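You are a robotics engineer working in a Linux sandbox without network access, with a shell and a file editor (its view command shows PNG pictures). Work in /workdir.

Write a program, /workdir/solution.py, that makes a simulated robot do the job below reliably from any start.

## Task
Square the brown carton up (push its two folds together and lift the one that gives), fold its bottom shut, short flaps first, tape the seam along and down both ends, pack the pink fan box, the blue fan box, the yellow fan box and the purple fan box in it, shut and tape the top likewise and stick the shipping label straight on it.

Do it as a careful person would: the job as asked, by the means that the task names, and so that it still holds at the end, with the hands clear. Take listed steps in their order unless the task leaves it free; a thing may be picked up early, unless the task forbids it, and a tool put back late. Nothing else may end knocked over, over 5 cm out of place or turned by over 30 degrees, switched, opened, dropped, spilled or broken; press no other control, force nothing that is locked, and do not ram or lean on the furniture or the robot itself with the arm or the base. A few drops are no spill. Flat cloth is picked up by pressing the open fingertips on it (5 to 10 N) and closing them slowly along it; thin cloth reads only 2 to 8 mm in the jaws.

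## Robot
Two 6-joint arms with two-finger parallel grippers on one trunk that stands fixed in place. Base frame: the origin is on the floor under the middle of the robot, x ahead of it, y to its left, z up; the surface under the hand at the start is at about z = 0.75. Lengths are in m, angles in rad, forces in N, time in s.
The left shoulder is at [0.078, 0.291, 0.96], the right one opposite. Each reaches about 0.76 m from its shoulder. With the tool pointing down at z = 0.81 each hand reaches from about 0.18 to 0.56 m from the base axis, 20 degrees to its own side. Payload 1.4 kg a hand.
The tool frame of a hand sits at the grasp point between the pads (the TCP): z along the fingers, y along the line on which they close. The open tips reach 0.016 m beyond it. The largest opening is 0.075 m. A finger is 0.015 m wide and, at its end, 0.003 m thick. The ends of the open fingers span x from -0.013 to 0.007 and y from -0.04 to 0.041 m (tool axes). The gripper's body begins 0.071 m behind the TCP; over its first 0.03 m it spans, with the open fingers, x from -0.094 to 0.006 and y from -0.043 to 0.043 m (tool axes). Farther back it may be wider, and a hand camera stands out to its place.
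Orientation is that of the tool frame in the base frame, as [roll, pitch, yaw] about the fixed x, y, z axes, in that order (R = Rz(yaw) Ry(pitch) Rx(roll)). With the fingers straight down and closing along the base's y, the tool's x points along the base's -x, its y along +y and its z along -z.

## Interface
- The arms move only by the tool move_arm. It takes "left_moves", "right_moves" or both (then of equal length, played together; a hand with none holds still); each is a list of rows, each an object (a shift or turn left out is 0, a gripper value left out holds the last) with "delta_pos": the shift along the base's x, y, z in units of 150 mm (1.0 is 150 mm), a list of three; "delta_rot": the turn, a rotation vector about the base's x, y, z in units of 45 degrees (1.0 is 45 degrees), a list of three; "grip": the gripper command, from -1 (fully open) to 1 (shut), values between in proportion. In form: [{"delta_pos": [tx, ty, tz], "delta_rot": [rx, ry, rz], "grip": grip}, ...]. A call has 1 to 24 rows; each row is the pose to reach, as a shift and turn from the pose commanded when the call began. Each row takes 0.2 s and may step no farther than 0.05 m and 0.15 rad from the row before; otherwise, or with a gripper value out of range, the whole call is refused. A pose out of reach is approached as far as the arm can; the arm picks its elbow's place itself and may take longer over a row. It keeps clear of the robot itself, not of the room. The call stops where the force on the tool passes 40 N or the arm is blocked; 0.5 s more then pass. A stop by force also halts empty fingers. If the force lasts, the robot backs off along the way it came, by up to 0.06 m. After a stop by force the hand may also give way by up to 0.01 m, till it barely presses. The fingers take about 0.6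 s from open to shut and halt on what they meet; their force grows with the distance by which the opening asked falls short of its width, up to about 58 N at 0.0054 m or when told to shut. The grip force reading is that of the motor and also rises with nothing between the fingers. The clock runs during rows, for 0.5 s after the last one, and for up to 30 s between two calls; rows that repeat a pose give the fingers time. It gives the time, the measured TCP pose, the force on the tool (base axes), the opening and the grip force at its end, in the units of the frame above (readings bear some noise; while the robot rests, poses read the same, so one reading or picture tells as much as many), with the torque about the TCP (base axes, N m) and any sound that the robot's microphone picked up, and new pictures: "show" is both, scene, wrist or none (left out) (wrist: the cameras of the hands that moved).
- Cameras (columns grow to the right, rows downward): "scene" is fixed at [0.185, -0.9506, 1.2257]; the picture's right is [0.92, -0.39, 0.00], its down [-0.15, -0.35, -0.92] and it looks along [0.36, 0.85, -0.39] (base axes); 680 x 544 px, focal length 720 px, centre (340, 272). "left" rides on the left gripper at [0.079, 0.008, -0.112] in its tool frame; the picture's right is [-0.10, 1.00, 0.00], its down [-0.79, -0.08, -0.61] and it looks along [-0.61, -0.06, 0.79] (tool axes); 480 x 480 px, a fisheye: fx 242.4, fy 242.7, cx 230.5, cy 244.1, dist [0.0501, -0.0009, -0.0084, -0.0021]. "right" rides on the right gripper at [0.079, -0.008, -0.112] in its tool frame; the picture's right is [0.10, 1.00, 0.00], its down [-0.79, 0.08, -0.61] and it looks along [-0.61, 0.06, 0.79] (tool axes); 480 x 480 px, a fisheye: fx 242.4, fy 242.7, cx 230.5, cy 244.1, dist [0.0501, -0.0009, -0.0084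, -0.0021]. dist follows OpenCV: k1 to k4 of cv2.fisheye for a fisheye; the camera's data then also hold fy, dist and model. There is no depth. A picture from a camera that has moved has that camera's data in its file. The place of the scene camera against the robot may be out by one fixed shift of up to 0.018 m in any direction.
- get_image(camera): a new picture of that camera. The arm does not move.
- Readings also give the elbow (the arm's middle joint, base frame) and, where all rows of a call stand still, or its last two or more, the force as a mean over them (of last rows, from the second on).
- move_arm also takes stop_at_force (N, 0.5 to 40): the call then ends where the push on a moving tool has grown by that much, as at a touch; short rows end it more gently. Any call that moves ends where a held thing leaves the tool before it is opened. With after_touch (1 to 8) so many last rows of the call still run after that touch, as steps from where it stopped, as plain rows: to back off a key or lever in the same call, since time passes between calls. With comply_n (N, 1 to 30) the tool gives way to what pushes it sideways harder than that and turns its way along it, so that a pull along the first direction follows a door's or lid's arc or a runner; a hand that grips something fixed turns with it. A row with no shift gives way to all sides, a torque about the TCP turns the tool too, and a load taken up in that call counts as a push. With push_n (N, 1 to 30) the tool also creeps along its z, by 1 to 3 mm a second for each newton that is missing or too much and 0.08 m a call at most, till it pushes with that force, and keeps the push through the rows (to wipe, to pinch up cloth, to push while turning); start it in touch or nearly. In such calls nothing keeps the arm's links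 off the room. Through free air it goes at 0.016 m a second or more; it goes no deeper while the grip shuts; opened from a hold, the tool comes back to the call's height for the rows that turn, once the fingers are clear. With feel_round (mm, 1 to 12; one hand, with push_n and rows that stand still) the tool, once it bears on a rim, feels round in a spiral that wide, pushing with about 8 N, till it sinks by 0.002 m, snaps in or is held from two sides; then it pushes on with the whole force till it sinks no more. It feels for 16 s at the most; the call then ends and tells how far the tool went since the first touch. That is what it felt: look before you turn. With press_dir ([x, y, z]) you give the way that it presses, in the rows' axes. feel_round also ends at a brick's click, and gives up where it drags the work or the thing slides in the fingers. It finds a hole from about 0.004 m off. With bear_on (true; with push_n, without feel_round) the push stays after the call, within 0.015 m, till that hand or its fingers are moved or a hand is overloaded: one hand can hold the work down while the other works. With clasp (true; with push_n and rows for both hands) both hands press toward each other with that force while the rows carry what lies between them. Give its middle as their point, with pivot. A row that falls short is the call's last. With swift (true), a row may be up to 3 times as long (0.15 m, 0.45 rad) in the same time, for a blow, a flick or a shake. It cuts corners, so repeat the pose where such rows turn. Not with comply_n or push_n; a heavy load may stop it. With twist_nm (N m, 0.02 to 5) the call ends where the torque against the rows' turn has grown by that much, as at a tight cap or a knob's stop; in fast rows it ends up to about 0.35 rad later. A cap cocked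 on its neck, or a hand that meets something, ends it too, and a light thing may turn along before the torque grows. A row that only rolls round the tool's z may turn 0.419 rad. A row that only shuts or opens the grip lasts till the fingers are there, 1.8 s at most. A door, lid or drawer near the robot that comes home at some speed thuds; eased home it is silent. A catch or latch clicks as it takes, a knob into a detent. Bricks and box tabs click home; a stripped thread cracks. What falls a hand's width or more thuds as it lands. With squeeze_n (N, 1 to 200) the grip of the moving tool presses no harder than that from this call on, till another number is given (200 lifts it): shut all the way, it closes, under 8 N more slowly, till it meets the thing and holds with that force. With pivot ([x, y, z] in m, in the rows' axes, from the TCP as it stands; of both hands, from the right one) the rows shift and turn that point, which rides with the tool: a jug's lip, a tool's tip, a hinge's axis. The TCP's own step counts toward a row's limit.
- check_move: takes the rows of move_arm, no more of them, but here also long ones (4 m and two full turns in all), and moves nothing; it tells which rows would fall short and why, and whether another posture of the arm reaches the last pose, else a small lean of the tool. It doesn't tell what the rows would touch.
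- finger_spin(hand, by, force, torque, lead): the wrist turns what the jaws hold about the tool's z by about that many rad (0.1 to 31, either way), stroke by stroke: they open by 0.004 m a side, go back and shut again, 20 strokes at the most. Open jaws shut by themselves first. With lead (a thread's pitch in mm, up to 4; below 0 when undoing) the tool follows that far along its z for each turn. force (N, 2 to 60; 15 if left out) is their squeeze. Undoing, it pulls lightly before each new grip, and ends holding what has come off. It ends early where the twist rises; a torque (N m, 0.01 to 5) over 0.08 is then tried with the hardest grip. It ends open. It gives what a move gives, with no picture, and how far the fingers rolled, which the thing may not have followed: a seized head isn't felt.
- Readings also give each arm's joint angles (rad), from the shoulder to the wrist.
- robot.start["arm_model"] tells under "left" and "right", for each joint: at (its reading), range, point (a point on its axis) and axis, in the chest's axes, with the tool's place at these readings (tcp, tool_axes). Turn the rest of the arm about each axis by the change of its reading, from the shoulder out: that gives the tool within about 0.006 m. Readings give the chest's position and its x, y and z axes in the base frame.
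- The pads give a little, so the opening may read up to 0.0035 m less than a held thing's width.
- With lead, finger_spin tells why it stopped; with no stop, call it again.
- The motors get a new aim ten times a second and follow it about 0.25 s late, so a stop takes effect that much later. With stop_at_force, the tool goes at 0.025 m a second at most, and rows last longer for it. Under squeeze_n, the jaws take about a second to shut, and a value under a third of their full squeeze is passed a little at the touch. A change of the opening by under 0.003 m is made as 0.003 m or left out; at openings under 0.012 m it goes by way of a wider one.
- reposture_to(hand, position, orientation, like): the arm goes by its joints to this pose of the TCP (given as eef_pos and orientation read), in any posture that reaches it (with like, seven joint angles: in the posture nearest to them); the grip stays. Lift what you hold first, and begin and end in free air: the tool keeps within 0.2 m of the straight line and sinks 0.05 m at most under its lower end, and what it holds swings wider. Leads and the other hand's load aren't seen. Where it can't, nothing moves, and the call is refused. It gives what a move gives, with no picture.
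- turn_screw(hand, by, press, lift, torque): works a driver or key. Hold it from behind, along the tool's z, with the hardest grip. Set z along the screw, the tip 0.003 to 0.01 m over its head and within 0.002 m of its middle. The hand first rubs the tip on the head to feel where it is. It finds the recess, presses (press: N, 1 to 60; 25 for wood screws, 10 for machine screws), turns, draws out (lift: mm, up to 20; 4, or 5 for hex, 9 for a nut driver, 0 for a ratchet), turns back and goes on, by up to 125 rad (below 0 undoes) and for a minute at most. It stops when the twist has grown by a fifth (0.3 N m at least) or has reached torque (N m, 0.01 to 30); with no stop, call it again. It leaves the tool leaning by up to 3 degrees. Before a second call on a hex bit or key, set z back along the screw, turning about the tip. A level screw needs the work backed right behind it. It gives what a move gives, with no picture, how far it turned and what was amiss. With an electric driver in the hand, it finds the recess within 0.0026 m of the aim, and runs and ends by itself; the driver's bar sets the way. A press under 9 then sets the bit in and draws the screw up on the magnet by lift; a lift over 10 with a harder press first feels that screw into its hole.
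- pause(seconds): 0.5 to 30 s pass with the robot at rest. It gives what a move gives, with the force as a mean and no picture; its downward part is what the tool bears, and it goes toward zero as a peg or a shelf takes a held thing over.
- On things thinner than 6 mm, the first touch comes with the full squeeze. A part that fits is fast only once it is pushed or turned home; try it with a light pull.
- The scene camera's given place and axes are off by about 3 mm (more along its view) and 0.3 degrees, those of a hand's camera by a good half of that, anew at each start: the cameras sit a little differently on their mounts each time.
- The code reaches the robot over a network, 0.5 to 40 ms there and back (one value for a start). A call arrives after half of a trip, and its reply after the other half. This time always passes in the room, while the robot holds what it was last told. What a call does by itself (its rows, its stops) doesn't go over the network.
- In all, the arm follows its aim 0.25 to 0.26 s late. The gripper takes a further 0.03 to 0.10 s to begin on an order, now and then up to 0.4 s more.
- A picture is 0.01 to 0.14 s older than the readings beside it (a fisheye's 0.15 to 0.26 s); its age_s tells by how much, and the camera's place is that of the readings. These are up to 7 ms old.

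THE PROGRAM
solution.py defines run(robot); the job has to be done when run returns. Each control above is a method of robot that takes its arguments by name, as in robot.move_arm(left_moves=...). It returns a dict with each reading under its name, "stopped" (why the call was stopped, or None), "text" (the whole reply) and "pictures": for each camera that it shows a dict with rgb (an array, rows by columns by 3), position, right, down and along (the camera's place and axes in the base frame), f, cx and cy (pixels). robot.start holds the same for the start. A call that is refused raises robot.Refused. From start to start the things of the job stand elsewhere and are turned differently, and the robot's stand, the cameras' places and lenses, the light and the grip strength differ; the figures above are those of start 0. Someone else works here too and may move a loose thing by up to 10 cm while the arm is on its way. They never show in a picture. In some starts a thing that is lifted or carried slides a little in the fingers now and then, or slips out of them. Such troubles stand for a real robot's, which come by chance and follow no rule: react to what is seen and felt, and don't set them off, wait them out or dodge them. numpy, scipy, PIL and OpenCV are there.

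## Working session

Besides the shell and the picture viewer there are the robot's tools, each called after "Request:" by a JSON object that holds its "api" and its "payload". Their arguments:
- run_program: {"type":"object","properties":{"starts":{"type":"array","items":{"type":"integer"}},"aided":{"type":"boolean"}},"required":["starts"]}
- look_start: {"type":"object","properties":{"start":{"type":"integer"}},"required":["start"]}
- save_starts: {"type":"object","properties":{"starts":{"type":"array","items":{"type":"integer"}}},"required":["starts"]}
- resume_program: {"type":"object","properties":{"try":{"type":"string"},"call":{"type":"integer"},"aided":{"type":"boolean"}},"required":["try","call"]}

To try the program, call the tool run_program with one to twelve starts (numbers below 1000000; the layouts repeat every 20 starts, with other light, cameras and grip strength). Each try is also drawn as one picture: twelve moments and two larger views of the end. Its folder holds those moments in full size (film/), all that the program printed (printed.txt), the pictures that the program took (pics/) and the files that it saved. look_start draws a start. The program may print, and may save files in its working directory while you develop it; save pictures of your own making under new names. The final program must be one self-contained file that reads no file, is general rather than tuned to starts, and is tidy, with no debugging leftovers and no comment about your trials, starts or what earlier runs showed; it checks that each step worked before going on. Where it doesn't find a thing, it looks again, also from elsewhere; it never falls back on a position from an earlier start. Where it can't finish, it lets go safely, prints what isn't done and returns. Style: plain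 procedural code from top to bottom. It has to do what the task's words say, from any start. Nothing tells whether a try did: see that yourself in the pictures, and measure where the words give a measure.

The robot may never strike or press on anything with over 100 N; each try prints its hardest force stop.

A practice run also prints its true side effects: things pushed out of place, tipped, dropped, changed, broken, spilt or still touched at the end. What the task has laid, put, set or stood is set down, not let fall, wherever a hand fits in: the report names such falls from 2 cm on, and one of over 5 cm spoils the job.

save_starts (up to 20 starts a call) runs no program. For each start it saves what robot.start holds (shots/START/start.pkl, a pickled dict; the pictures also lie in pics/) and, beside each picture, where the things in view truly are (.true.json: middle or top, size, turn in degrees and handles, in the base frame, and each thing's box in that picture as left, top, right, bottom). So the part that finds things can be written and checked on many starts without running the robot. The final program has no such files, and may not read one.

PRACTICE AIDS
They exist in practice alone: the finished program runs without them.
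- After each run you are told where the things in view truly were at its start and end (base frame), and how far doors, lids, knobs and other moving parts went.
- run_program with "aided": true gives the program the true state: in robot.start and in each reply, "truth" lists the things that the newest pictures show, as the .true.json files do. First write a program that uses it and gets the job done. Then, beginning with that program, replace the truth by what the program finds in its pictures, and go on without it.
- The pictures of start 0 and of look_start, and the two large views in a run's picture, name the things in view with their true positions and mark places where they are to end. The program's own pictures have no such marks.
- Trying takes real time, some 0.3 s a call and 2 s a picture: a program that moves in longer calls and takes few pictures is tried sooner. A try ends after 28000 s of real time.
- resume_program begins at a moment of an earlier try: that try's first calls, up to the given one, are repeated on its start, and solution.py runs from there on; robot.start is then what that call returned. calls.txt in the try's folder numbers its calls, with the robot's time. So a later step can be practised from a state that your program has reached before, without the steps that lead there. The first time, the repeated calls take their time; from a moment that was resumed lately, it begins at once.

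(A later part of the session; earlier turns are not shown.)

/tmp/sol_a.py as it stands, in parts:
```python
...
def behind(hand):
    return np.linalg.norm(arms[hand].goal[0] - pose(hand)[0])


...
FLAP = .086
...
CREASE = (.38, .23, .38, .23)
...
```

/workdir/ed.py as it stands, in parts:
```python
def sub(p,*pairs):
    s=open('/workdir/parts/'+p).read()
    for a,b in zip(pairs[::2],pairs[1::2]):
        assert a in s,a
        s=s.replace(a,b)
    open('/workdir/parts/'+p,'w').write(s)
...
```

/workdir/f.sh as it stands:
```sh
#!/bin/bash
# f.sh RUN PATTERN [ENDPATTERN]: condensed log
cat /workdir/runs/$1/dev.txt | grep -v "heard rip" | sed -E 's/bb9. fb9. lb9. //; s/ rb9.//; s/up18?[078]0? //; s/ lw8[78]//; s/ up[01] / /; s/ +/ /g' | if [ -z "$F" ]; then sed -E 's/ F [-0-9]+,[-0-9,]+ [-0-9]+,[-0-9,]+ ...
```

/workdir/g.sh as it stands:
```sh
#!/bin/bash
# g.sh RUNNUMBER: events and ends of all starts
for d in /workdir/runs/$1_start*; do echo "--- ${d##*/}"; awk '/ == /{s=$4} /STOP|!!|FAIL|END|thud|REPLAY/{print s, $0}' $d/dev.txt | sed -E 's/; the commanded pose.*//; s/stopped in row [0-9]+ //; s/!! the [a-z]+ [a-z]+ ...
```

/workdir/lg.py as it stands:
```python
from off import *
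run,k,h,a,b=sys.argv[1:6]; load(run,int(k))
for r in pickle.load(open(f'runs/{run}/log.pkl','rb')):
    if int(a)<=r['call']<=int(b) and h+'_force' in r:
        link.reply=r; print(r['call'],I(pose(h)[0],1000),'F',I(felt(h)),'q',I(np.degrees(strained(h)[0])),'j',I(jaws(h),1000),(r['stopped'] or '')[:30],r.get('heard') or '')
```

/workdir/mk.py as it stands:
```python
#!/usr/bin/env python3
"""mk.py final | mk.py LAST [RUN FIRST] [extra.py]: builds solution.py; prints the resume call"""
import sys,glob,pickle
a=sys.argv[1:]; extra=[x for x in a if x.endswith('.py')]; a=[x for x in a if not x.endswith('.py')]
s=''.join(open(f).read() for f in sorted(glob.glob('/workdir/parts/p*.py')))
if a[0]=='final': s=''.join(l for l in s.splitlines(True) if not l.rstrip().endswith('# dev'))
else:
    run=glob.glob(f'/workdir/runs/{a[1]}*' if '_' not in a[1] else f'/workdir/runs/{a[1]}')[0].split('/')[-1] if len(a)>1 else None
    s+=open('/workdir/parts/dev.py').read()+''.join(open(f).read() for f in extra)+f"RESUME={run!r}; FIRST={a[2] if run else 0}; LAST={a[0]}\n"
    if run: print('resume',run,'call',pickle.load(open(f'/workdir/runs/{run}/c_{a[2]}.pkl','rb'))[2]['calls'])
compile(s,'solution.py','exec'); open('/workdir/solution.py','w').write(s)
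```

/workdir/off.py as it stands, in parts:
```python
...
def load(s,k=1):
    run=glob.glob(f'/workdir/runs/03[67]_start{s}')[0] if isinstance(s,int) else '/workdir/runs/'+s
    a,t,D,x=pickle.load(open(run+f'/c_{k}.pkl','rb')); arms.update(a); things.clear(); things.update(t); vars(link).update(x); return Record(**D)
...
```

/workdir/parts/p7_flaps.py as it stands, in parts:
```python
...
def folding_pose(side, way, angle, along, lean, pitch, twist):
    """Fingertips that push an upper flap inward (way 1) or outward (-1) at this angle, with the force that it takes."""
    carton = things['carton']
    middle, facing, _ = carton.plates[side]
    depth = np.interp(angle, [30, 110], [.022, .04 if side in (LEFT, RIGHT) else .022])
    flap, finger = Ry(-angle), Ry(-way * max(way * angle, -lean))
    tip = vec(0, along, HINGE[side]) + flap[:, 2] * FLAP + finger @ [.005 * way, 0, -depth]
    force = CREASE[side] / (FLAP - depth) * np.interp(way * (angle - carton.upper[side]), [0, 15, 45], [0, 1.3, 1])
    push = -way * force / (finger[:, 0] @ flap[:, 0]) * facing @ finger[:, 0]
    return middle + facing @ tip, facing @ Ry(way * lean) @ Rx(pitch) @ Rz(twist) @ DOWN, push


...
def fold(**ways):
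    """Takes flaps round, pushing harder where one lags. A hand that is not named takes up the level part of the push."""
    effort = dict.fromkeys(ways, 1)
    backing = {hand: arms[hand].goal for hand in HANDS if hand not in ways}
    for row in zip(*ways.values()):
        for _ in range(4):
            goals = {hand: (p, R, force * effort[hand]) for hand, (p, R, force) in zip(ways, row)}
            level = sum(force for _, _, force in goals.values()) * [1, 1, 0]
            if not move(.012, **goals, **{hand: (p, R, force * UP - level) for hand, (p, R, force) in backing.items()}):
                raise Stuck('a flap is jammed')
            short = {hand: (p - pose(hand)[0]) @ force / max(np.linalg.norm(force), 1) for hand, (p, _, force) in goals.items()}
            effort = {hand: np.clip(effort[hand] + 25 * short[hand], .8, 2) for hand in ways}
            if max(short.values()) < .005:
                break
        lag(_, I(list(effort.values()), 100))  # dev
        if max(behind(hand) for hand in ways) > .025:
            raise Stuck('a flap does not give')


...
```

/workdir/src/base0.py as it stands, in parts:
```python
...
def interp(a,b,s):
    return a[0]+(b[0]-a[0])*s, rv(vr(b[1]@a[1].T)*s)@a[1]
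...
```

```bash
cd /workdir; cat parts/p4_things.py
```

```text
# ---------------------------------------------------------------- the things on the table

REST = {'left': (50, -25, 125, 45, 0, 0), 'right': (-35, -25, 125, 45, 0, 0)}
TOUR = {'left': [(35, 35, 95, 80, -40, -30), (15, 35, 90, 55, -60, -80), (45, 50, 55, 15, -70, 35),
                 (-60, 60, 60, -40, 35, -60), (-45, 45, 55, 70, 35, 90), (-60, -35, 110, 60, 10, 55),
                 (-35, -20, 100, 75, 20, -90), (0, -30, 150, 45, -60, -105), (45, 0, 160, -40, -75, 95)],
        'right': [(60, -20, 110, 75, -25, 105), (35, -20, 110, 75, -20, -90), (60, 5, 125, 30, -50, -105),
                  (55, 30, 95, 75, -45, -40), (60, 50, 50, 35, -65, 95), (-15, 40, 70, 75, 50, -105),
                  (-40, -5, 105, 65, 20, 0), (-40, 10, 130, 55, 60, 75), (-45, 10, 150, -75, 20, -40)]}
BOXES = ('pink', 'blue', 'yellow', 'purple')
FLAT = vec(.272, .416, .011)
LABEL = vec(.114, .076, 0)
ROLL_AT, HANDLE_AT, HANDLE = vec(-.105, .059, 0), vec(-.235, .034, 0), vec(.13, .022, .034)
GUN_HEIGHT = TABLE + .029
GUN_COLOURS = ('red', 'orange')
AROUND_BOX, AROUND_HANDLE = .072, .05


def obstacles(*but):
    return [b for name, thing in things.items() if name not in but for b in thing.blocks]


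def rest(*hands):
    for hand in hands:
        travel(hand, hand_at(hand, np.radians(REST[hand]))[:2])


def box_at(x, y, angle, z=TABLE + BOX[2] / 2):
    return Record(at=vec(x, y, z), place=vec(x, y, angle), R=Rz(angle), blocks=[block([x, y, z], Rz(angle), BOX)])


def gun_at(at, R):
    """The gun's origin is the middle of its roller; its x runs from the handle to there, its y toward the roll."""
    parts = ((ROLL_AT, [.1, .1, .058]), ([-.03, .01, 0], [.085, .05, .058]), (HANDLE_AT, HANDLE))
    return Record(at=at, R=R, place=vec(*(at + R @ HANDLE_AT)[:2], heading(R[:, 0])),
                  blocks=[block(at + R @ centre, R, size) for centre, size in parts])


def gun_lying(x, y, angle):
    """The gun on its side, with the middle of its handle at x, y."""
    return gun_at(vec(x, y, GUN_HEIGHT) - Rz(angle) @ HANDLE_AT, Rz(angle))


def gun_bodies(gun):
    tail = block(gun.at + gun.R @ [-.055, -.004, 0], gun.R @ Rz(-10), [.11, .003, .048])
    return [solid(gun.blocks[2]), solid(tail), drum(gun.at + gun.R @ ROLL_AT, gun.R, .053, .05)]


def label_at(x, y, angle):
    """The label on its feeder; its x points away from the end that hangs over."""
    at, R = vec(x, y, TABLE + FEEDER[2]), Rz(angle)
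    return Record(at=at, R=R, place=vec(x, y, angle),
                  blocks=[block(at + R @ [.027, 0, -FEEDER[2] / 2], R, FEEDER), block(at, R, LABEL)])


def flat_at(x, y, angle):
    angle = wrapped(angle, 180)
    return Record(at=vec(x, y, TABLE), place=vec(x, y, angle), R=Rz(angle),
                  blocks=[block([x, y, TABLE + .0065], Rz(angle), FLAT)])


def leaflet_block(foot, middle, angle=0, width=.44):
    R = Rz(angle) @ Ry(30)
    return block(vec(foot, middle, TABLE) + R @ [.1, 0, .153], R, [.2, width, .306])


def find_box(colour, views, known):
    images = [cv2.morphologyEx(evidence(view, [colour]), cv2.MORPH_CLOSE, np.ones((5, 5))) for view in views]
    start = spot_from_above(views, images, BOX[:2], TABLE + .03, known)
    x, match = fit(lambda x: [solid(box_at(*x).blocks[0])], [start] + known, [.006, .006, 6], views, images)
    return box_at(*x), match


def find_flat(views, known):
    images = [evidence(view, ['brown']) for view in views]
    start = spot_from_above(views, images, FLAT[:2], TABLE + FLAT_TOP, known)
    x, match = fit(lambda x: [solid(block(flat_at(*x).at + Rz(x[2]) @ (FLAT * [u, v, 0] + .0065 * UP), Rz(x[2]), FLAT / [2, 3, 1]))
                              for u, v in product((-.25, .25), (-1 / 3, 0, 1 / 3))], [start] + known, [.004, .004, 2],
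                   views, images)
    return flat_at(*x), match


def find_gun(views, known):
    images = [evidence(view, GUN_COLOURS) for view in views]
    roll = np.r_[spot_from_above(views, images, (.08, .08), GUN_HEIGHT + .02, known)[:2], 0]
    start = max((vec(*(roll + Rz(angle) @ (HANDLE_AT - ROLL_AT))[:2], angle) for angle in range(-180, 180, 8)),
                key=lambda x: covered(views, images, gun_bodies(gun_lying(*x))))
    x, match = fit(lambda x: gun_bodies(gun_lying(*x)), [start] + known, [.006, .006, 4], views, images)
    return gun_lying(*x), match


def whiteness(view):
    """1 where a pixel is much lighter than the table, -1 where it is not."""
    light = np.log(cv2.GaussianBlur(view.rgb.min(-1).astype(np.float32), (0, 0), .7) + 3)
    light = cv2.morphologyEx(light, cv2.MORPH_CLOSE, np.ones((5, 5))) - arms[view.hand].light
    score = np.clip((light - .25) * 5, -1, 1)
    return np.float32(np.where(hidden(view), np.maximum(score, 0), score))


def find_label(views, known):
    images = [whiteness(view) * (1 - silhouette(view, [solid(things['leaflet'].blocks[0])])) for view in views]
    start = spot_from_above(views, images, LABEL[:2], TABLE + FEEDER[2], known)
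    x, match = fit(lambda x: [solid(label_at(*x).blocks[1])], [start] + known, [.004, .004, 4], views, images)
    return label_at(*x), match


def find_leaflet(spots):
    """The leaning board with the instructions, from the many spots on its print."""
    spots = spots[(abs(spots - [.8, .05, .92]) < [.3, .4, .08]).all(1)]
    foot = spots[:, 0] - (spots[:, 2] - TABLE) * np.tan(np.radians(30))
    on = abs(foot - np.median(foot)) < .025
    slope, base = np.polyfit(spots[on, 1], foot[on], 1)
    middle = np.percentile(spots[on, 1], [2, 98]).mean() - .005
    return Record(blocks=[leaflet_block(base + slope * middle - .003, middle, -np.degrees(slope))])


def find_table(views):
    """The table's near and left edges: beyond them lies the green floor. The next work place is at its right end."""
    xs, ys = np.arange(.16, .56, .005), np.arange(-.5, .5, .005)
    grid = np.stack(np.meshgrid(xs, ys, [TABLE], indexing='ij'), -1)[:, :, 0]
    votes, floor = [], np.float32(TINTS['floor'])
    for view in views:
        tint = cv2.blur(tint_of(view.rgb) - arms[view.hand].grey, (3, 3))
        share = tint @ floor / (floor @ floor)
        lit = np.log(view.rgb.min(-1) + 3.) > arms[view.hand].light - .6
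        score = np.where(lit | (np.linalg.norm(tint, axis=-1) > .3), 1, 0) - 2. * (abs(share - 1.1) < .6) * (abs(tint @ [.54, -.84]) < .12)
        votes.append(sampled(view, np.float32(score * ~hidden(view)), grid))
    plan = np.sum(votes, 0) / (np.abs(votes).sum(0) + .5) - .2
    total = plan[::-1].cumsum(0)[::-1].cumsum(1)
    near, left = np.unravel_index(total.argmax(), total.shape)
    return Record(near=xs[near], left=ys[left], blocks=[block([.6, ys[left] - 1.18, TABLE], np.eye(3), [1, .4, .3])])


def survey():
    """Looks all over the table with both hands, calibrates the arms and finds the things."""
    things['unknown'] = Record(blocks=[block([.6, 0, .79], np.eye(3), [.9, 1.3, .1]), leaflet_block(.54, 0, width=1.2),
                                       block([.6, -.9, TABLE], np.eye(3), [1, .6, .3])])
    rest(*HANDS)
    views = []
    for hand in HANDS:
        for angles in TOUR[hand]:
            travel(hand, hand_at(hand, np.radians(angles))[:2])
            views += snap(hand)
        rest(hand)
    spots = calibrate(views)
    level(spots, views)
    keep('survey', views, spots)  # dev
    take_stock(views, spots)


def take_stock(views, spots):
    learn_grey(views)
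    things.clear()
    things.update(leaflet=find_leaflet(spots), table=find_table(views))
    for name in BOXES + ('carton', 'gun', 'label'):
        things[name] = find(name, views, [])[0]


def find(name, views, known):
    """Where a thing lies on the table, and whether the views show it beyond doubt."""
    if name in BOXES:
        thing, match = find_box(name, views, known)
    else:
        thing, match = {'carton': find_flat, 'gun': find_gun, 'label': find_label}[name](views, known)
    thing.match = match  # dev
    return thing, match > (.25 if name in BOXES else .5)


def find_again(name, hand):
    """Finds a thing anew: from where the hand is, or else from elsewhere."""
    views, before = snap(hand), things[name]
    for _ in attempts('find the ' + name + ' box' * (name in BOXES), 5):
        thing, sure = find(name, views, [before.place])
        keep(name, views); say('again', name, len(views), '%.2f' % thing.match, I((thing.place - before.place) * [1000, 1000, 1]))  # dev
        if sure and (len(views) > 1 or np.linalg.norm(thing.at - before.at) < .015):
            things[name] = thing
            return thing
        views += look(hand, before.blocks[0][0] + CORNERS * [.1, .1, 0], views, 65)


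# ---------------------------------------------------------------- picking up and setting down

def load_of(grasp, balls, weight, centre, width):
    """A thing as the hand bears it, from the hand's pose in the thing's own axes."""
    p, R = grasp
    return Record(grasp=grasp, balls=np.c_[(balls[:, :3] - p) @ R, balls[:, 3]], weight=weight, centre=(centre - p) @ R,
                  point=-p @ R, width=width)


def holding(load, at, R):
    """The pose of a hand whose load has this pose."""
    return at + R @ load.grasp[0], R @ load.grasp[1]


def load_pose(hand):
    (p, R), grasp = pose(hand), arms[hand].load.grasp
    return p - R @ grasp[1].T @ grasp[0], R @ grasp[1].T


def grasp_option(hand, load, spots, blocks, opening):
    """Gripping a thing, or letting it go, at each of these spots."""
    poses = [holding(load, spot.at + height * UP, spot.R) for spot in spots for height in (.07, 0)]
    return option(hand, poses, blocks, opening, grip=load, spots=spots)


def fetch(name, choice, goal):
    """Picks a thing up and takes the hand to a goal. That fails where the thing has been moved, or slips."""
    before, hand, load = things[name], choice.hand, choice.grip
    travel(hand, choice.poses[0], opening=choice.opening)
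    settle(hand)
    thing = find_again(name, hand)
    R = Rz(wrapped(thing.place[2] - before.place[2], 180 if name in BOXES else 360)) @ before.R
    above = holding(load, thing.at + .07 * UP, R)
    if stride(above, arms[hand].goal, .02) > 1:
        return False
    move(**{hand: above})
    move(.008, **{hand: holding(load, thing.at, R)})
    settle(hand)
    say('pick', name, I(pose(hand)[0] - arms[hand].goal[0], 1000), I(felt(hand)), I(choice.room, 1000))  # dev
    if behind(hand) < .007:
        set_jaws(squeeze=25 if name in BOXES else 200, **{hand: 0})
    if not holds(hand, load):
        set_jaws(**{hand: choice.opening})
        move(.02, **{hand: above})
        return False
    arms[hand].load = load
    del things[name]
    move(.012, **{hand: above})
    if arms[hand].load:
        travel(hand, goal, step=.025)
        settle(hand)
    return still_holds(name, hand)


def still_holds(name, hand):
    """Tells whether a hand has kept its load, and if not, finds where it has fallen."""
    if arms[hand].load:
        return True
    p, R = pose(hand)
    things[name] = (box_at if name in BOXES else gun_lying)(*p[:2], heading(R[:, 0]))
    move(.02, **{hand: (vec(*p[:2], max(p[2], TABLE + .08)), R)})
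    find_again(name, hand)
    return False


def set_down(name, hand, spot):
    """Lowers a thing that hangs over a spot on the table, and lets it go."""
    load = arms[hand].load
    move(.008, **{hand: holding(load, spot.at - .003 * UP, spot.R)})
    say('down', name, I(spot.place * [1000, 1000, 1]), I(pose(hand)[0] - arms[hand].goal[0], 1000), I(felt(hand)))  # dev
    if still_holds(name, hand):
        arms[hand].load = None
        move(**{hand: pose(hand)})
        set_jaws(**{hand: AROUND_BOX if name in BOXES else AROUND_HANDLE})
        things[name] = spot
        move(.02, **{hand: holding(load, spot.at + .07 * UP, spot.R)})


def gap_of(some, others):
    """The gap between two sets of blocks."""
    return min(gap_to_blocks(np.pad(np.vstack([solid(shape) for shape in a]), [(0, 0), (0, 1)]), b)
               for a, b in ((some, others), (others, some)))


def room_for(thing, blocks):
    """The gap between a thing on the table and these blocks or the table's edges."""
    table, (x, y, _) = things['table'], thing.blocks[0][0]
    edge = min(x - table.near - .04, table.left - .025 - y)
    return min(edge, gap_of(thing.blocks, blocks)) if edge > 0 else edge


def reserved():
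    """The room that the work on the carton takes and, while it lies flat, that of the hands at its folds."""
    carton, (x, y, yaw) = things['carton'], link.work
    zones = [block([x, y, TABLE], Rz(yaw + turn), [.23, .32, .2]) for turn in (0, 20)]
    if not hasattr(carton, 'plates'):
        zones.append(block(carton.at, carton.R, [.07, FLAT[1] + .12, .2]))
    return zones


def moving_options(name, spots, grips, opening):
    """Ways to take a thing to one of these spots with one of these grips (hand, load)."""
    blocks, options = obstacles(name), []
    usable = ranked(grasp_option(hand, load, [things[name]], blocks, opening) for hand, load in grips)
    for spot, grip in product(ranked(spots), usable):
        choice = grasp_option(grip.hand, grip.grip, [things[name], spot], blocks, opening)
        choice.name, choice.room, choice.bonus = name, min(choice.room, spot.room) - .004, spot.bonus
        options += ranked([choice])
        if len(options) > 200:
            break
    return options


def relocate(name, choice):
    if fetch(name, choice, choice.poses[2]):
        set_down(name, choice.hand, choice.spots[1])
```

```bash
cd /workdir; python3 lg.py 060_start18 7 right 199 207 2>&1 | cut -c1-150; ls runs/060_start18/pics | tail -6; cat mont.py | head -20; cat off.py; python3 - <<'E'
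import pickle
L=pickle.load(open('runs/060_start18/log.pkl','rb'))
for r in L:
    if r['call']>=199:
        for t in r.get('truth') or []:
            if 'gun' in t['name']: print(r['call'],{k:v for k,v in t.items() if k not in('box','name')})
E
```

```text
199 536,-464,758 F 2,-1,-0 q -29,59,68,51,14,101 j 50  
200 536,-464,757 F 1,-1,1 q -29,59,68,50,14,101 j 22  
201 535,-466,823 F 0,-0,-5 q -29,53,62,62,14,101 j 22  
202 583,-405,1150 F -2,1,-6 q -29,24,69,22,51,48 j 22  
203 586,-326,1100 F -0,0,-0 q -16,12,95,0,42,-9 j 0 stopped in row 24 (right hand) thud
204 586,-326,1100 F 0,0,1 q -16,12,95,0,42,-9 j 0  
205 586,-326,1100 F -1,-1,-0 q -16,12,95,0,42,-9 j 0  
206 389,-296,987 F -0,0,-1 q -13,-15,123,33,22,19 j 0  
207 388,-296,986 F 1,-0,-1 q -13,-15,123,33,22,19 j 0  
230_right.json
230_right.png
242_right.json
242_right.png
244_right.json
244_right.png
#!/usr/bin/env python3
"""mont.py out cols scale files..."""
import sys
from PIL import Image, ImageDraw
out,cols,sc=sys.argv[1],int(sys.argv[2]),float(sys.argv[3])
ims=[]
for f in sys.argv[4:]:
    crop=None
    if '@' in f: f,c=f.split('@'); crop=tuple(map(int,c.split(',')))
    i=Image.open(f).convert('RGB')
    if crop: i=i.crop(crop)
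    i=i.resize((int(i.width*sc),int(i.height*sc)),Image.LANCZOS)
    ImageDraw.Draw(i).text((2,2),f.split('/')[-1],fill=(255,255,0)); ims.append(i)
w=max(i.width for i in ims);h=max(i.height for i in ims)
W=Image.new('RGB',(w*cols,h*((len(ims)+cols-1)//cols)))
for k,i in enumerate(ims): W.paste(i,(w*(k%cols),h*(k//cols)))
W.save('/workdir/pics/'+out+'.png')
"""offline helpers: from off import *"""
import glob,pickle,sys,time
for _f in sorted(glob.glob('/workdir/parts/p*.py')): exec(compile(open(_f).read(),_f,'exec'))
np.set_printoptions(precision=3,suppress=True,linewidth=200)
def I(v,k=1): return ','.join('%.0f'%(x*k) for x in np.ravel(v))
def old_views(run):
    L=pickle.load(open(f'/workdir/runs/{run}/log.pkl','rb')); connect(Record(start=L[0])); V=[]; T={}
    for r in L:
        for t in r.get('truth',[]): T[t['name']]=t
        for h in HANDS:
            if h in r.get('pictures',{}): link.reply=r; V.append(newest_view(h))
    return V,T
def outline(im,view,b,col=(255,0,255),k=1):
    c,R,h=b
    for ax in range(3):
        for s,t in product((-1,1),(-1,1)):
            P=np.roll(np.c_[np.linspace(-1,1,12),np.full(12,s),np.full(12,t)],ax,1)*h@R.T+c
            cv2.polylines(im,[((pixels_of(view,P)+.5)*k*16-8).astype(np.int32)],False,col,1,cv2.LINE_AA,4)
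def sheet(ims,cols,name='a',scale=1):
    h=max(i.shape[0] for i in ims); w=max(i.shape[1] for i in ims); W=np.zeros((h*((len(ims)+cols-1)//cols),w*cols,3),np.uint8)
    for k,i in enumerate(ims): W[k//cols*h:k//cols*h+i.shape[0],k%cols*w:k%cols*w+i.shape[1]]=i if i.ndim==3 else i[...,None]
    cv2.imwrite(f'/workdir/pics/{name}.png',cv2.resize(W,None,fx=scale,fy=scale,interpolation=cv2.INTER_AREA)[...,::-1])
def kept(path):
    K=pickle.load(open(path,'rb')); arms.clear(); arms.update(K['arms']); things.clear(); things.update(K['things'])
    for v in K['views']: v.rgb=cv2.imdecode(v.rgb,1)
    return Record(**K)
def keep(*a): pass
def say(*a): print(*a)
note=say
def surveyed(s): return kept(glob.glob(f'/workdir/runs/03[67]_start{s}/k*survey.pkl')[0])
def top_view(views,z,x0=.1,x1=.95,y0=-.85,y1=.55,cell=.004):
    g=np.stack(np.meshgrid(np.arange(x1,x0,-cell),np.arange(y1,y0,-cell),[z],indexing='ij'),-1)[:,:,0]
    A=np.array([np.where(sampled(v,np.float32(~hidden(v)),g)[...,None]>.9,sampled(v,v.rgb,g),np.nan) for v in views])
    import warnings; warnings.simplefilter('ignore')
    return np.nan_to_num(np.nanmedian(A,0)).astype(np.uint8)
def load(s,k=1):
    run=glob.glob(f'/workdir/runs/03[67]_start{s}')[0] if isinstance(s,int) else '/workdir/runs/'+s
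    a,t,D,x=pickle.load(open(run+f'/c_{k}.pkl','rb')); arms.update(a); things.clear(); things.update(t); vars(link).update(x); return Record(**D)
def plan_picture(k=330,extra=(),title=''):
    W=np.full((int(.85*k),int(1.25*k),3),255,np.uint8)
    def P(p): return (int((.48-p[1])*k),int((.9-p[0])*k))
    col=dict(pink=(255,100,160),blue=(0,0,255),yellow=(200,180,0),purple=(140,0,200),carton=(160,100,0),gun=(255,0,0),label=(0,140,140))
    def draw(b,c): cv2.polylines(W,[cv2.convexHull(np.array([P(p) for p in corners_of(b)]))],True,c,1)
    for n,t in things.items():
        for b in t.blocks: draw(b,col.get(n,(130,130,130)))
    for b in extra: draw(b,(0,190,0))
    draw(FIXED[0],(0,0,0)); t=things['table']; cv2.polylines(W,[np.array([P((t.near,-1)),P((t.near,t.left)),P((1,t.left))])],False,(0,120,0),1)
    for h in HANDS: cv2.circle(W,P(SHOULDER[h]),int(.52*k),(215,215,215),1)
    cv2.putText(W,str(title),(5,20),0,.6,(0,0,0)); return W
199 {'centre': [0.553, -0.421, 0.779], 'size': [0.307, 0.125, 0.058], 'yaw': 49.0, 'tilt': 0, 'foot_top_z': [0.75, 0.808], 'handles': [[0.505, -0.503, 0.779]]}
200 {'centre': [0.553, -0.421, 0.779], 'size': [0.307, 0.125, 0.058], 'yaw': 49.0, 'tilt': 0, 'foot_top_z': [0.75, 0.808], 'handles': [[0.505, -0.503, 0.779]]}
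201 {'centre': [0.553, -0.421, 0.844], 'size': [0.307, 0.125, 0.058], 'yaw': 49.0, 'tilt': 0, 'foot_top_z': [0.815, 0.874], 'handles': [[0.505, -0.503, 0.844]]}
202 {'centre': [0.553, -0.378, 1.124], 'size': [0.307, 0.125, 0.058], 'yaw': 105.0, 'tilt': 80, 'foot_top_z': [1.002, 1.245], 'handles': [[0.578, -0.453, 1.176]]}
```

```bash
cd /workdir; rm -f pics/a.png; R=runs/060_start18; python3 mont.py a 3 0.9 $R/pics/242_right.png $R/pics/244_right.png $(ls $R/film/11*)
```

```text
(no output)
```

View /workdir/pics/a.png

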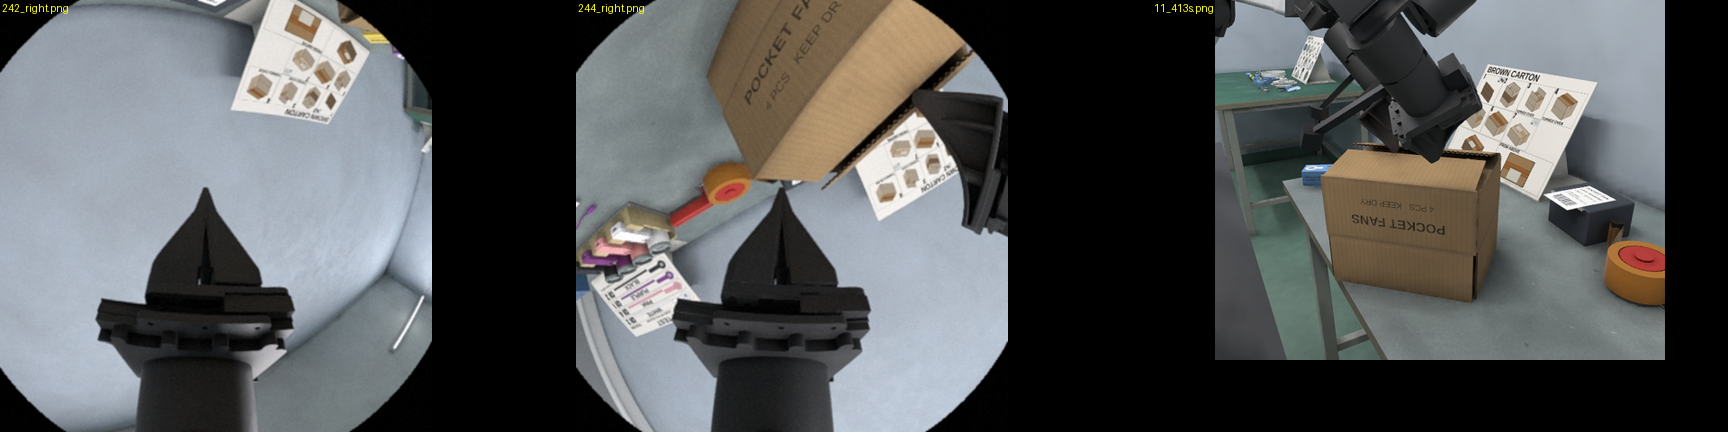

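```bash
cd /workdir; python3 - <<'E'
import pickle,glob,numpy as np
for d in sorted(glob.glob('runs/0[3-6]*')):
    try: L=pickle.load(open(d+'/log.pkl','rb'))
    except Exception: continue
    lifts=0; out=[]
    for i,r in enumerate(L):
        if r.get('stopped') and 'left the tool' in r['stopped']:
            h='right' if 'right hand' in r['stopped'] else 'left'
            j=i-1
            while j>0 and L[j][h+'_gripper_force']>5: j-=1
            out.append(f"{r.get('step')} #{r.get('call')} {h} dt={r['t']-L[j+1]['t']:.1f} at {np.round(r[h+'_eef_pos'],2)} from {np.round(L[j+1][h+'_eef_pos'],2)} w={L[j+1][h+'_gripper_width']:.3f}")
    if out or len(L)>200: print(d[5:],len(L),L[0].get('call'),out)
E
cat parts/p6_clasp.py
```

```text
054_start7 204 91 []
055_start7 270 197 ['pack_boxes #376 right dt=6.7 at [0.35 0.06 0.99] from [0.31 0.06 0.79] w=0.049']
057_start7 536 1 ['pack_boxes #355 left dt=3.5 at [0.38 0.21 0.84] from [0.39 0.23 0.78] w=0.049']
058_start10 555 1 ['pack_boxes #334 left dt=8.8 at [0.32 0.11 0.81] from [0.32 0.2  0.79] w=0.049']
058_start27 327 1 []
058_start4 218 1 []
059_start3 578 1 []
060_start18 207 1 ['take_gun #203 right dt=13.5 at [ 0.58 -0.33  1.1 ] from [ 0.54 -0.47  0.78] w=0.022']
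060_start3 580 1 []
060_start5 439 1 []
060_start8 608 1 ['pack_boxes #511 right dt=7.9 at [ 0.42 -0.02  1.05] from [0.33 0.06 0.79] w=0.049']


# ---------------------------------------------------------------- carrying the carton between both hands

CLASP = 7.


def carried(carton, side, roll, swing, place):
    """Poses of the carton while it is lifted, rolled about one wall's normal, swung about the vertical and set down."""
    way = []
    for share in (0, .25, .5, .75, 1):
        R = Rz(swing * share) @ carton.R @ turned(OUTWARD[side] * np.radians(roll * share))
        way.append(on_table(carton, *(carton.at[:2] + (place - carton.at[:2]) * share), R))
    height = max(max(step.at[2] for step in way) + .02, way[0].at[2] + .05, way[-1].at[2] + .05)
    return [(way[0].at, way[0].R)] + [(vec(*step.at[:2], height), step.R) for step in way] + [(way[-1].at, way[-1].R)]


def clasp_options(hand, carton, side, offset, way, blocks, spread):
    """Fingertips on a wall: spread ones steer the carton, shut ones are a pivot."""
    own = carton_at(NONE, np.eye(3), 90, carton.upper, carton.lower)
    middle, facing, half = own.plates[side]
    opening = WIDEST if spread else .002
    at, R = [np.array(column) for column in zip(*(way[:1] + way + way[-1:]))]
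    tips = at + R @ (middle + offset) + R @ facing[:, 0] * np.r_[.03, [.005] * len(way), .03][:, None]
    if spread:
        frames = R @ facing
        holds = [(spin, tilt, 0) for spin, tilt in product(range(0, 360, 15), (-40, -34, -27, -15, 0, 15, 27, 34, 40))
                 if (abs(offset @ facing) + abs(Rx(spin)[:, 1]) * .04 < half - .008)[1:].all()]
    else:
        frames = np.array([Rz(heading(normal)) for normal in R @ facing[:, 0]])
        holds = list(product(range(-60, 61, 30), (-55, -40), (-90, -45, 0, 45, 90)))
    axes = frames @ np.array([Rx(spin) @ Ry(tilt - 90) @ Rz(twist) for spin, tilt, twist in holds])[:, None]
    for n in np.flatnonzero(joints_for(hand, tips, axes)[1].min(1) > .08):
        limp = spread and max(carton.upper + carton.lower) < 45
        slippery = np.interp(abs(holds[n][1]), [27, 34, 40], [0, .003, .02]) if spread else .008 * (holds[n][1] < -45)
        choice = option(hand, list(zip(tips, axes[n])), blocks, opening, side=side,
                        bonus=-.015 * abs(sin(holds[n][0])) * limp - slippery - np.linalg.norm(offset) / 10)
        choice.hold = holds[n], I(offset, 1000)  # dev
        if choice.room > 0:
            near = np.concatenate([(choice.balls[..., :3] - at[:, None]) @ R, choice.balls[..., 3:]], -1)
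            if gap_to_blocks(near[:, ~FINGERTIPS], own.plates).min() > .004:
                yield choice


def clasp_plans(carton, side, roll, swing, place):
    way, blocks = carried(carton, side, roll, swing, place), obstacles('carton')
    sides = dict(zip(HANDS, (side, (side + 2) % 4)))
    room = min(gap_of(carton_at(*step, 90, carton.upper, carton.lower).plates, blocks + FIXED) for step in way[2:])
    plans = []
    for hand, along, through in product(HANDS, (0, -.035, .035), (0, -.02, .02)) if room > 0 else ():
        offset = OUTWARD[side - 1] * along + UP * through
        steering = list(clasp_options(hand, carton, sides[hand], offset, way, blocks, True))
        pivots = list(clasp_options(OTHER[hand], carton, sides[OTHER[hand]], offset, way, blocks, False)) if steering else []
        plans += pairings(*(steering, pivots)[::SIDE[hand]], most=12)
    for plan in plans:
        plan.way, plan.room = way, min(plan.room, room)
    return plans


def carry_carton(plan):
    """Clasps the carton by two walls and takes it along a way. Tells whether it stayed between the hands."""
    hands = (plan.left, plan.right)
    width = np.linalg.norm(plan.left.poses[1][0] - plan.right.poses[1][0])

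    def go(numbers, force, sink=0., step=.01):
        move(step, **{c.hand: [(*shifted(c.poses[n], -sink * UP), -force * plan.way[n - 1][1] @ OUTWARD[c.side])
                               for n in numbers] for c in hands})
        note(list(numbers), force, I(span() - width, 1000), *[I(pose(h)[0] - arms[h].goal[0], 1000) for h in HANDS])  # dev
        return abs(span() - width) < .018

    say('clasp', I(plan.room, 1000), plan.left.hold, plan.right.hold, plan.left.opening)  # dev
    for choice in hands:
        travel(choice.hand, choice.poses[0], opening=choice.opening)
    settle(*HANDS)
    go([1], .5)
    held = go([1], CLASP) and go([2], CLASP)
    if held:
        held = go(range(3, 7), CLASP, step=.02)
        go([7], CLASP * held, .002)
        update_carton(at=plan.way[-1][0], R=plan.way[-1][1])
        move(.01, **{c.hand: [pose(c.hand), c.poses[8]] for c in hands})
    else:
        move(.01, **{c.hand: c.poses[0] for c in hands})
    return held


def turn_carton(sides, roll, yaws):
    """Rolls the carton about a wall's normal onto the work place, with the first of these yaws that leaves the arms room."""
    carton, plans = things['carton'], []
    for shift, yaw, side in product(((0, 0), (0, .04), (.03, .04), (-.03, .04), (.02, .08)), yaws, sides):
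        swing = wrapped(yaw + 90 * side - heading(carton.R @ OUTWARD[side]))
        plans += clasp_plans(carton, side, roll, swing, link.work[:2] + shift)
        if any(plan.room > .008 and plan.bonus > -.017 for plan in plans):
            break
    say('turn', yaw, shift)  # dev
    plan = best_of(plans, 'turn the carton')
    carry_carton(plan)
    at, R = plan.way[-1]
    see_carton(shears=True, others=[carton, on_table(carton, *at[:2], R @ turned(OUTWARD[plan.left.side] * np.radians(-roll)))])
    carton = things['carton']
    if carton.R[2, 2] < -.9:
        update_carton(R=carton.R @ Rx(180), shear=180 - carton.shear, upper=carton.lower, lower=carton.upper)


def stand_up():
    for _ in attempts('stand the carton up'):
        if things['carton'].R[2, 2] > .9:
            to_work()
            return
        turn_carton([LEFT], 90, (link.work[2], 20, 0))


def to_work(slack=3):
    """Brings the upright carton to where it is worked on, unless it stands about right. Tells whether it stood so."""
    for tries in range(3):
        carton = things['carton']
        if np.linalg.norm(carton.at[:2] - link.work[:2]) < .006 * slack and abs(carton.angle - link.work[2]) < slack:
            return not tries
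        turn_carton([LEFT, FAR], 0, link.work[2] + vec(1, 8, 14))
    return False


def top_height():
    """Feels how high the carton is in its middle, down to a little under its rim."""
    carton = things['carton']
    probes = [option(hand, [(vec(*carton.at[:2], TABLE + z), Rz(yaw) @ Ry(-lean) @ DOWN) for z in (.21, .15)],
                     obstacles('carton')) for hand, yaw, lean in product(['right'], (0, 30), (10, 20))]
    rest('left')
    above, below = best_of(probes, 'feel into the carton').poses
    travel('right', above, opening=.002)
    settle('right')
    move(.01, right=below)
    height = pose('right')[0][2] - TABLE
    say('top', I(height, 1000), I(felt('right')))  # dev
    move(right=above)
    return height


def flip():
    """Rolls the carton over in two steps. Its outline hardly shows which side is open, so a finger makes sure."""
    see_carton()
    for _ in attempts('turn the carton over', 10):
        carton = things['carton']
        if carton.lower[FAR] > 45:
            if top_height() < .163:
                to_work()
                return
            update_carton(upper=carton.lower, lower=carton.upper)
            see_carton(shears=True)
        turn_carton([FAR], 90, (50, 60, 70, 40))
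```

```bash
cd /workdir; cat ed.py; python3 - <<'E'
from ed import *
sub('p7_flaps',"""    force = CREASE[side] / (FLAP - depth) * np.interp(way * (angle - carton.upper[side]), [0, 15, 45], [0, 1.3, 1])
""","""    effort = ([0, 55], [0, 1]) if carton.upper[side] < -25 else ([0, 15, 45], [0, 1.3, 1])
    force = CREASE[side] / (FLAP - depth) * np.interp(way * (angle - carton.upper[side]), *effort)
""")
sub('p7_flaps',"""        if max(behind(hand) for hand in ways) > .025:
""","""        if max(short.values()) > .025:
""")
E
./mk.py 16 060_start3 13
```

```text
def sub(p,*pairs):
    s=open('/workdir/parts/'+p).read()
    for a,b in zip(pairs[::2],pairs[1::2]):
        assert a in s,a
        s=s.replace(a,b)
    open('/workdir/parts/'+p,'w').write(s)
def cut(p,a,b,new):
    s=open('/workdir/parts/'+p).read()
    i=s.index(a); j=s.index(b,i) if b else len(s)
    open('/workdir/parts/'+p,'w').write(s[:i]+new+s[j:])
resume 060_start3 call 535Traceback (most recent call last):
  File "<stdin>", line 2, in <module>
  File "/workdir/ed.py", line 2, in sub
    s=open('/workdir/parts/'+p).read()
      ~~~~^^^^^^^^^^^^^^^^^^^^^
FileNotFoundError: [Errno 2] No such file or directory: '/workdir/parts/p7_flaps'
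```

```bash
cd /workdir; cat > ed.py <<'E'
import glob
def _p(p): return glob.glob('/workdir/parts/'+p.replace('.py','')+'*.py')[0]
def sub(p,*pairs):
    s=open(_p(p)).read()
    for a,b in zip(pairs[::2],pairs[1::2]):
        assert a in s,a
        s=s.replace(a,b)
    open(_p(p),'w').write(s)
def cut(p,a,b,new):
    s=open(_p(p)).read()
    i=s.index(a); j=s.index(b,i) if b else len(s)
    open(_p(p),'w').write(s[:i]+new+s[j:])
E
python3 - <<'E'
from ed import *
sub('p7_flaps',"""    force = CREASE[side] / (FLAP - depth) * np.interp(way * (angle - carton.upper[side]), [0, 15, 45], [0, 1.3, 1])
""","""    effort = ([0, 55], [0, 1]) if carton.upper[side] < -25 else ([0, 15, 45], [0, 1.3, 1])
    force = CREASE[side] / (FLAP - depth) * np.interp(way * (angle - carton.upper[side]), *effort)
""")
sub('p7_flaps',"""        if max(behind(hand) for hand in ways) > .025:
""","""        if max(short.values()) > .025:
""")
E
./mk.py 16 060_start3 13
```

```text
resume 060_start3 call 535
```

Request:
{"api": "resume_program", "payload": {"try": "060_start3", "call": 535, "aided": true}}

```text
start 3: the program ran to its end; ended at 1278 s after 105 calls; force stops 0; side effects: none; picture: runs/061_start3/film.png
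truly, at the start (base frame, m): brown carton middle [0.302, -0.025, 0.752], turned -81.0 degrees; pink fan box middle [0.255, 0.201, 0.77], turned -3.0 degrees; brown carton inside top [0.258, -0.032, 0.838], turned -81.0 degrees; blue fan box middle [0.261, 0.283, 0.77], turned -5.0 degrees; yellow fan box middle [0.488, 0.164, 0.77], turned -15.0 degrees; purple fan box middle [0.53, 0.025, 0.77], turned -88.0 degrees; shipping label middle [0.54, -0.253, 0.825], turned -91.0 degrees; brown carton left wall middle [0.297, 0.01, 0.759], turned to 2.0 degrees (shut 90.0, open 0.0); brown carton back wall middle [0.329, -0.192, 0.762], turned to 178.0 degrees (shut 90.0, open 0.0); brown carton front top flap middle [0.395, -0.01, 0.752], turned to 0.0 degrees (shut 90.0, open 0.0); brown carton left top flap middle [0.386, 0.024, 0.759], turned to 0.0 degrees (shut 90.0, open 0.0); brown carton back top flap middle [0.421, -0.178, 0.762], turned to 0.0 degrees (shut 90.0, open 0.0); brown carton front bottom flap middle [0.209, -0.039, 0.752], turned to 0.0 degrees (shut 90.0, open 0.0); brown carton left bottom flap middle [0.208, -0.004, 0.759], turned to 0.0 degrees (shut 90.0, open 0.0); brown carton back bottom flap middle [0.236, -0.207, 0.762], turned to 0.0 degrees (shut 90.0, open 0.0); brown carton right wall middle [0.334, -0.227, 0.755], turned to 2.0 degrees (shut 90.0, open 0.0)
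truly, at the end (base frame, m): brown carton middle [0.341, -0.149, 0.802], turned 134.0 degrees; yellow fan box middle [0.378, -0.069, 0.776], turned -134.0 degrees; shipping label middle [0.54, -0.253, 0.825], turned -91.0 degrees; brown carton back top flap middle [0.43, -0.053, 0.853], turned to 90.2 degrees (shut 90.0, open 0.0); brown carton back wall middle [0.461, -0.023, 0.802], turned to 92.1 degrees (shut 90.0, open 0.0); red tape gun middle [0.317, -0.441, 0.779], turned 30.0 degrees; brown carton right top flap middle [0.347, -0.028, 0.849], turned to 90.5 degrees (shut 90.0, open 0.0); brown carton front top flap middle [0.372, -0.118, 0.853], turned to 90.2 degrees (shut 90.0, open 0.0); brown carton left top flap middle [0.455, -0.143, 0.849], turned to 90.0 degrees (shut 90.0, open 0.0); brown carton right wall middle [0.316, 0.002, 0.802], turned to 87.9 degrees (shut 90.0, open 0.0); brown carton right bottom flap middle [0.347, -0.028, 0.755], turned to 89.7 degrees (shut 90.0, open 0.0); brown carton front bottom flap middle [0.372, -0.118, 0.752], turned to 90.0 degrees (shut 90.0, open 0.0); brown carton left wall middle [0.486, -0.173, 0.802], turned to 87.9 degrees (shut 90.0, open 0.0); small black plug middle [0.269, -0.664, 0.754], turned 0.0 degrees; small white plug middle [0.313, -0.664, 0.754], turned 0.0 degrees; small purple plug middle [0.357, -0.664, 0.754], turned 0.0 degrees
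truly, parts that move: brown carton left wall turns from 90 (shut) to 0 (open) degrees: 2 at the start, 2 to 135 on the way, 87.9 at the end; brown carton back wall turns from 90 (shut) to 0 (open) degrees: 178 at the start, 45 to 178 on the way, 92.1 at the end; brown carton front top flap turns from 90 (shut) to 0 (open) degrees: 0 at the start, -107.8 to 90.3 on the way, 90.2 at the end; brown carton left top flap turns from 90 (shut) to 0 (open) degrees: 0 at the start, 0 to 97.5 on the way, 90 at the end; brown carton back top flap turns from 90 (shut) to 0 (open) degrees: 0 at the start, -0.6 to 90.3 on the way, 90.2 at the end; brown carton front bottom flap turns from 90 (shut) to 0 (open) degrees: 0 at the start, 0 to 90.4 on the way, 90 at the end; brown carton left bottom flap turns from 90 (shut) to 0 (open) degrees: 0 at the start, 0 to 148 on the way, 89.7 at the end; brown carton back bottom flap turns from 90 (shut) to 0 (open) degrees: 0 at the start, -0.4 to 90.5 on the way, 90 at the end
```

```bash
cd /workdir; sed -i 's/s\/bb9. fb9. lb9. \/\/;/s\/ (bb|fb|lb)(9[01]|89)\/\/g;/' f.sh; F=1 ./f.sh 061_start3 "fold right (0.0"; ./g.sh 061
```

```text
#579 fold right (0.01, (30, 42), (-30, -30), 150) 42
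#584 0 100 d5,-2,2 d-15,1,7 C 401,-85,802 y-136/0 old bt90 ft-50 lt90 rt91 F -1,0,17 -6,-8,7
#585 0 81 d7,-2,3 d4,0,9 C 401,-85,802 y-136/0 old bt90 ft-14 lt90 rt91 F 2,2,17 -3,-2,2
#586 0 80 d7,-3,3 d13,-1,5 C 401,-85,802 y-136/0 old bt90 ft7 lt90 rt91 F 4,4,17 0,-0,-0
#587 0 80 d7,-2,2 d11,-2,1 C 401,-85,802 y-136/0 old bt90 ft27 lt90 rt91 F 3,4,17 -3,-2,0
#588 0 80 d7,-3,3 d5,-3,-0 C 401,-85,802 y-136/0 old bt90 ft44 lt90 rt91 F 3,2,18 -0,-2,3
#589 0 80 d7,-3,3 d3,-3,0 C 401,-85,802 y-136/0 bt90 ft64 lt90 rt91 F 2,1,18 -0,-2,5
#590 0 80 d7,-2,2 d-0,-3,-0 C 401,-85,802 y-136/0 bt90 ft90 lt90 rt91 F -0,2,17 -2,-1,5
#591 spread d12,4,-2 d1,-3,0 C 401,-85,802 y-136/0 bt90 ft90 lt90 rt91 F -1,2,7 0,-2,6
#592 straddle d11,1,3 d1,-3,-0 C 401,-85,802 y-136/0 bt90 ft90 lt90 rt91 F 0,3,18 0,-1,5
#593 alone d10,1,2 d1,3,-4 C 401,-85,802 y-136/0 old bt90 ft90 lt90 rt91 F 0,3,18 -3,1,-0
#593 == 14 take_gun t=1168
#597 again gun 1 0.83 2,1,0
#601 pick gun -0,-0,-1 -0,0,0 19
#609 == 15 tape_seam t=1198
#610 -136,-45,87,0,0 at 0,-144,-44 h-4,5,2 d10,1,3 d0,-11,1 C 401,-85,802 y-136/0 old bt90 ft90 lt90 rt90 F 0,3,18 2,1,-4
#611 -136,-45,87,5,0 at -0,-134,-45 h-3,3,2 d10,1,3 d1,-4,-1 C 401,-85,802 y-136/0 old bt90 ft90 lt90 rt90 F 0,2,18 3,-3,-4
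#612 -136,-10,87,4,0 at -3,-134,-16 h-3,2,2 d10,1,3 d0,-5,-8 C 401,-85,802 y-136/0 old bt90 ft90 lt90 rt90 F 0,3,18 2,-2,-5
#613 -112,25,70,0,0 at -1,-123,26 h-2,2,1 d10,1,3 d-0,-13,1 C 401,-85,802 y-136/0 old bt90 ft90 lt90 rt90 F 0,2,17 1,-0,-4
#614 -102,12,73,0,9 at -7,-120,8 h-2,1,1 d10,1,2 d-3,-16,-5 C 401,-85,802 y-136/0 old bt90 ft90 lt90 rt90 F 1,1,16 0,0,4
#614 hold ('15', -123, 68, 30) 32
#615 off d4,-3,-4 d-3,-16,-5 C 401,-85,802 y-136/0 old bt90 ft90 lt90 rt90 F 0,-1,-0 -0,-1,4
#619 112,12,38,0,7 at -4,98,9 h2,2,1 d-1,-1,-0 d-2,-14,-3 C 401,-85,802 y-136/0 old bt90 ft90 lt90 rt90 F -1,-0,13 -0,1,2
#620 140,-30,36,0,0 at 4,136,-28 h1,1,0 d-0,-2,1 d1,-8,6 C 401,-85,802 y-136/0 old bt90 ft90 lt90 rt90 F -1,0,14 -0,-1,-3
#621 136,-30,36,-4,1 at 4,136,-32 h0,1,1 d-1,-2,1 d0,-5,3 C 401,-85,802 y-136/0 old bt90 ft90 lt90 rt90 F -0,-2,13 -4,4,-4
#622 136,-45,36,-4,2 at 3,136,-50 h0,1,1 d2,-1,0 d-0,-5,-0 C 401,-85,802 y-136/0 old bt90 ft90 lt90 rt90 F 1,1,12 -4,4,-3
#623 136,-45,45,-4,1 at 1,136,-52 h-0,1,1 d-1,-1,-0 d-0,-4,-4 C 401,-85,802 y-136/0 old bt90 ft90 lt90 rt90 F -1,0,12 -3,5,-5
#624 heard snap
#624 137,-45,55,-4,1 at 1,139,-49 h-1,1,0 d-1,-2,0 d-0,-2,-2 C 401,-85,802 y-136/0 old bt90 ft90 lt90 rt90 F -0,-1,13 -4,4,-4
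#625 140,-45,62,-4,1 at 2,142,-47 h-2,2,1 d1,-2,0 d-0,-1,-1 C 401,-85,802 y-136/0 old bt90 ft90 lt90 rt90 F 0,-0,13 -6,5,-4
#626 152,-45,36,0,0 at -1,137,-43 h-0,1,1 d-1,-2,1 d-1,-15,2 C 401,-85,802 y-136/0 old bt90 ft90 lt90 rt90 F -2,0,15 1,-2,-3
#627 == 16 lay_gun_down t=1247
#629 free d0,1,-6 d0,-12,-1 C 401,-85,802 y-136/0 old bt90 ft90 lt90 rt90 F -1,-0,-0 0,2,-5
#637 down gun 240,-500,30 2,-1,4 0,0,-3
#640 END t=1278
--- 061_start3
lay_gun_down #640 END t=1278
```

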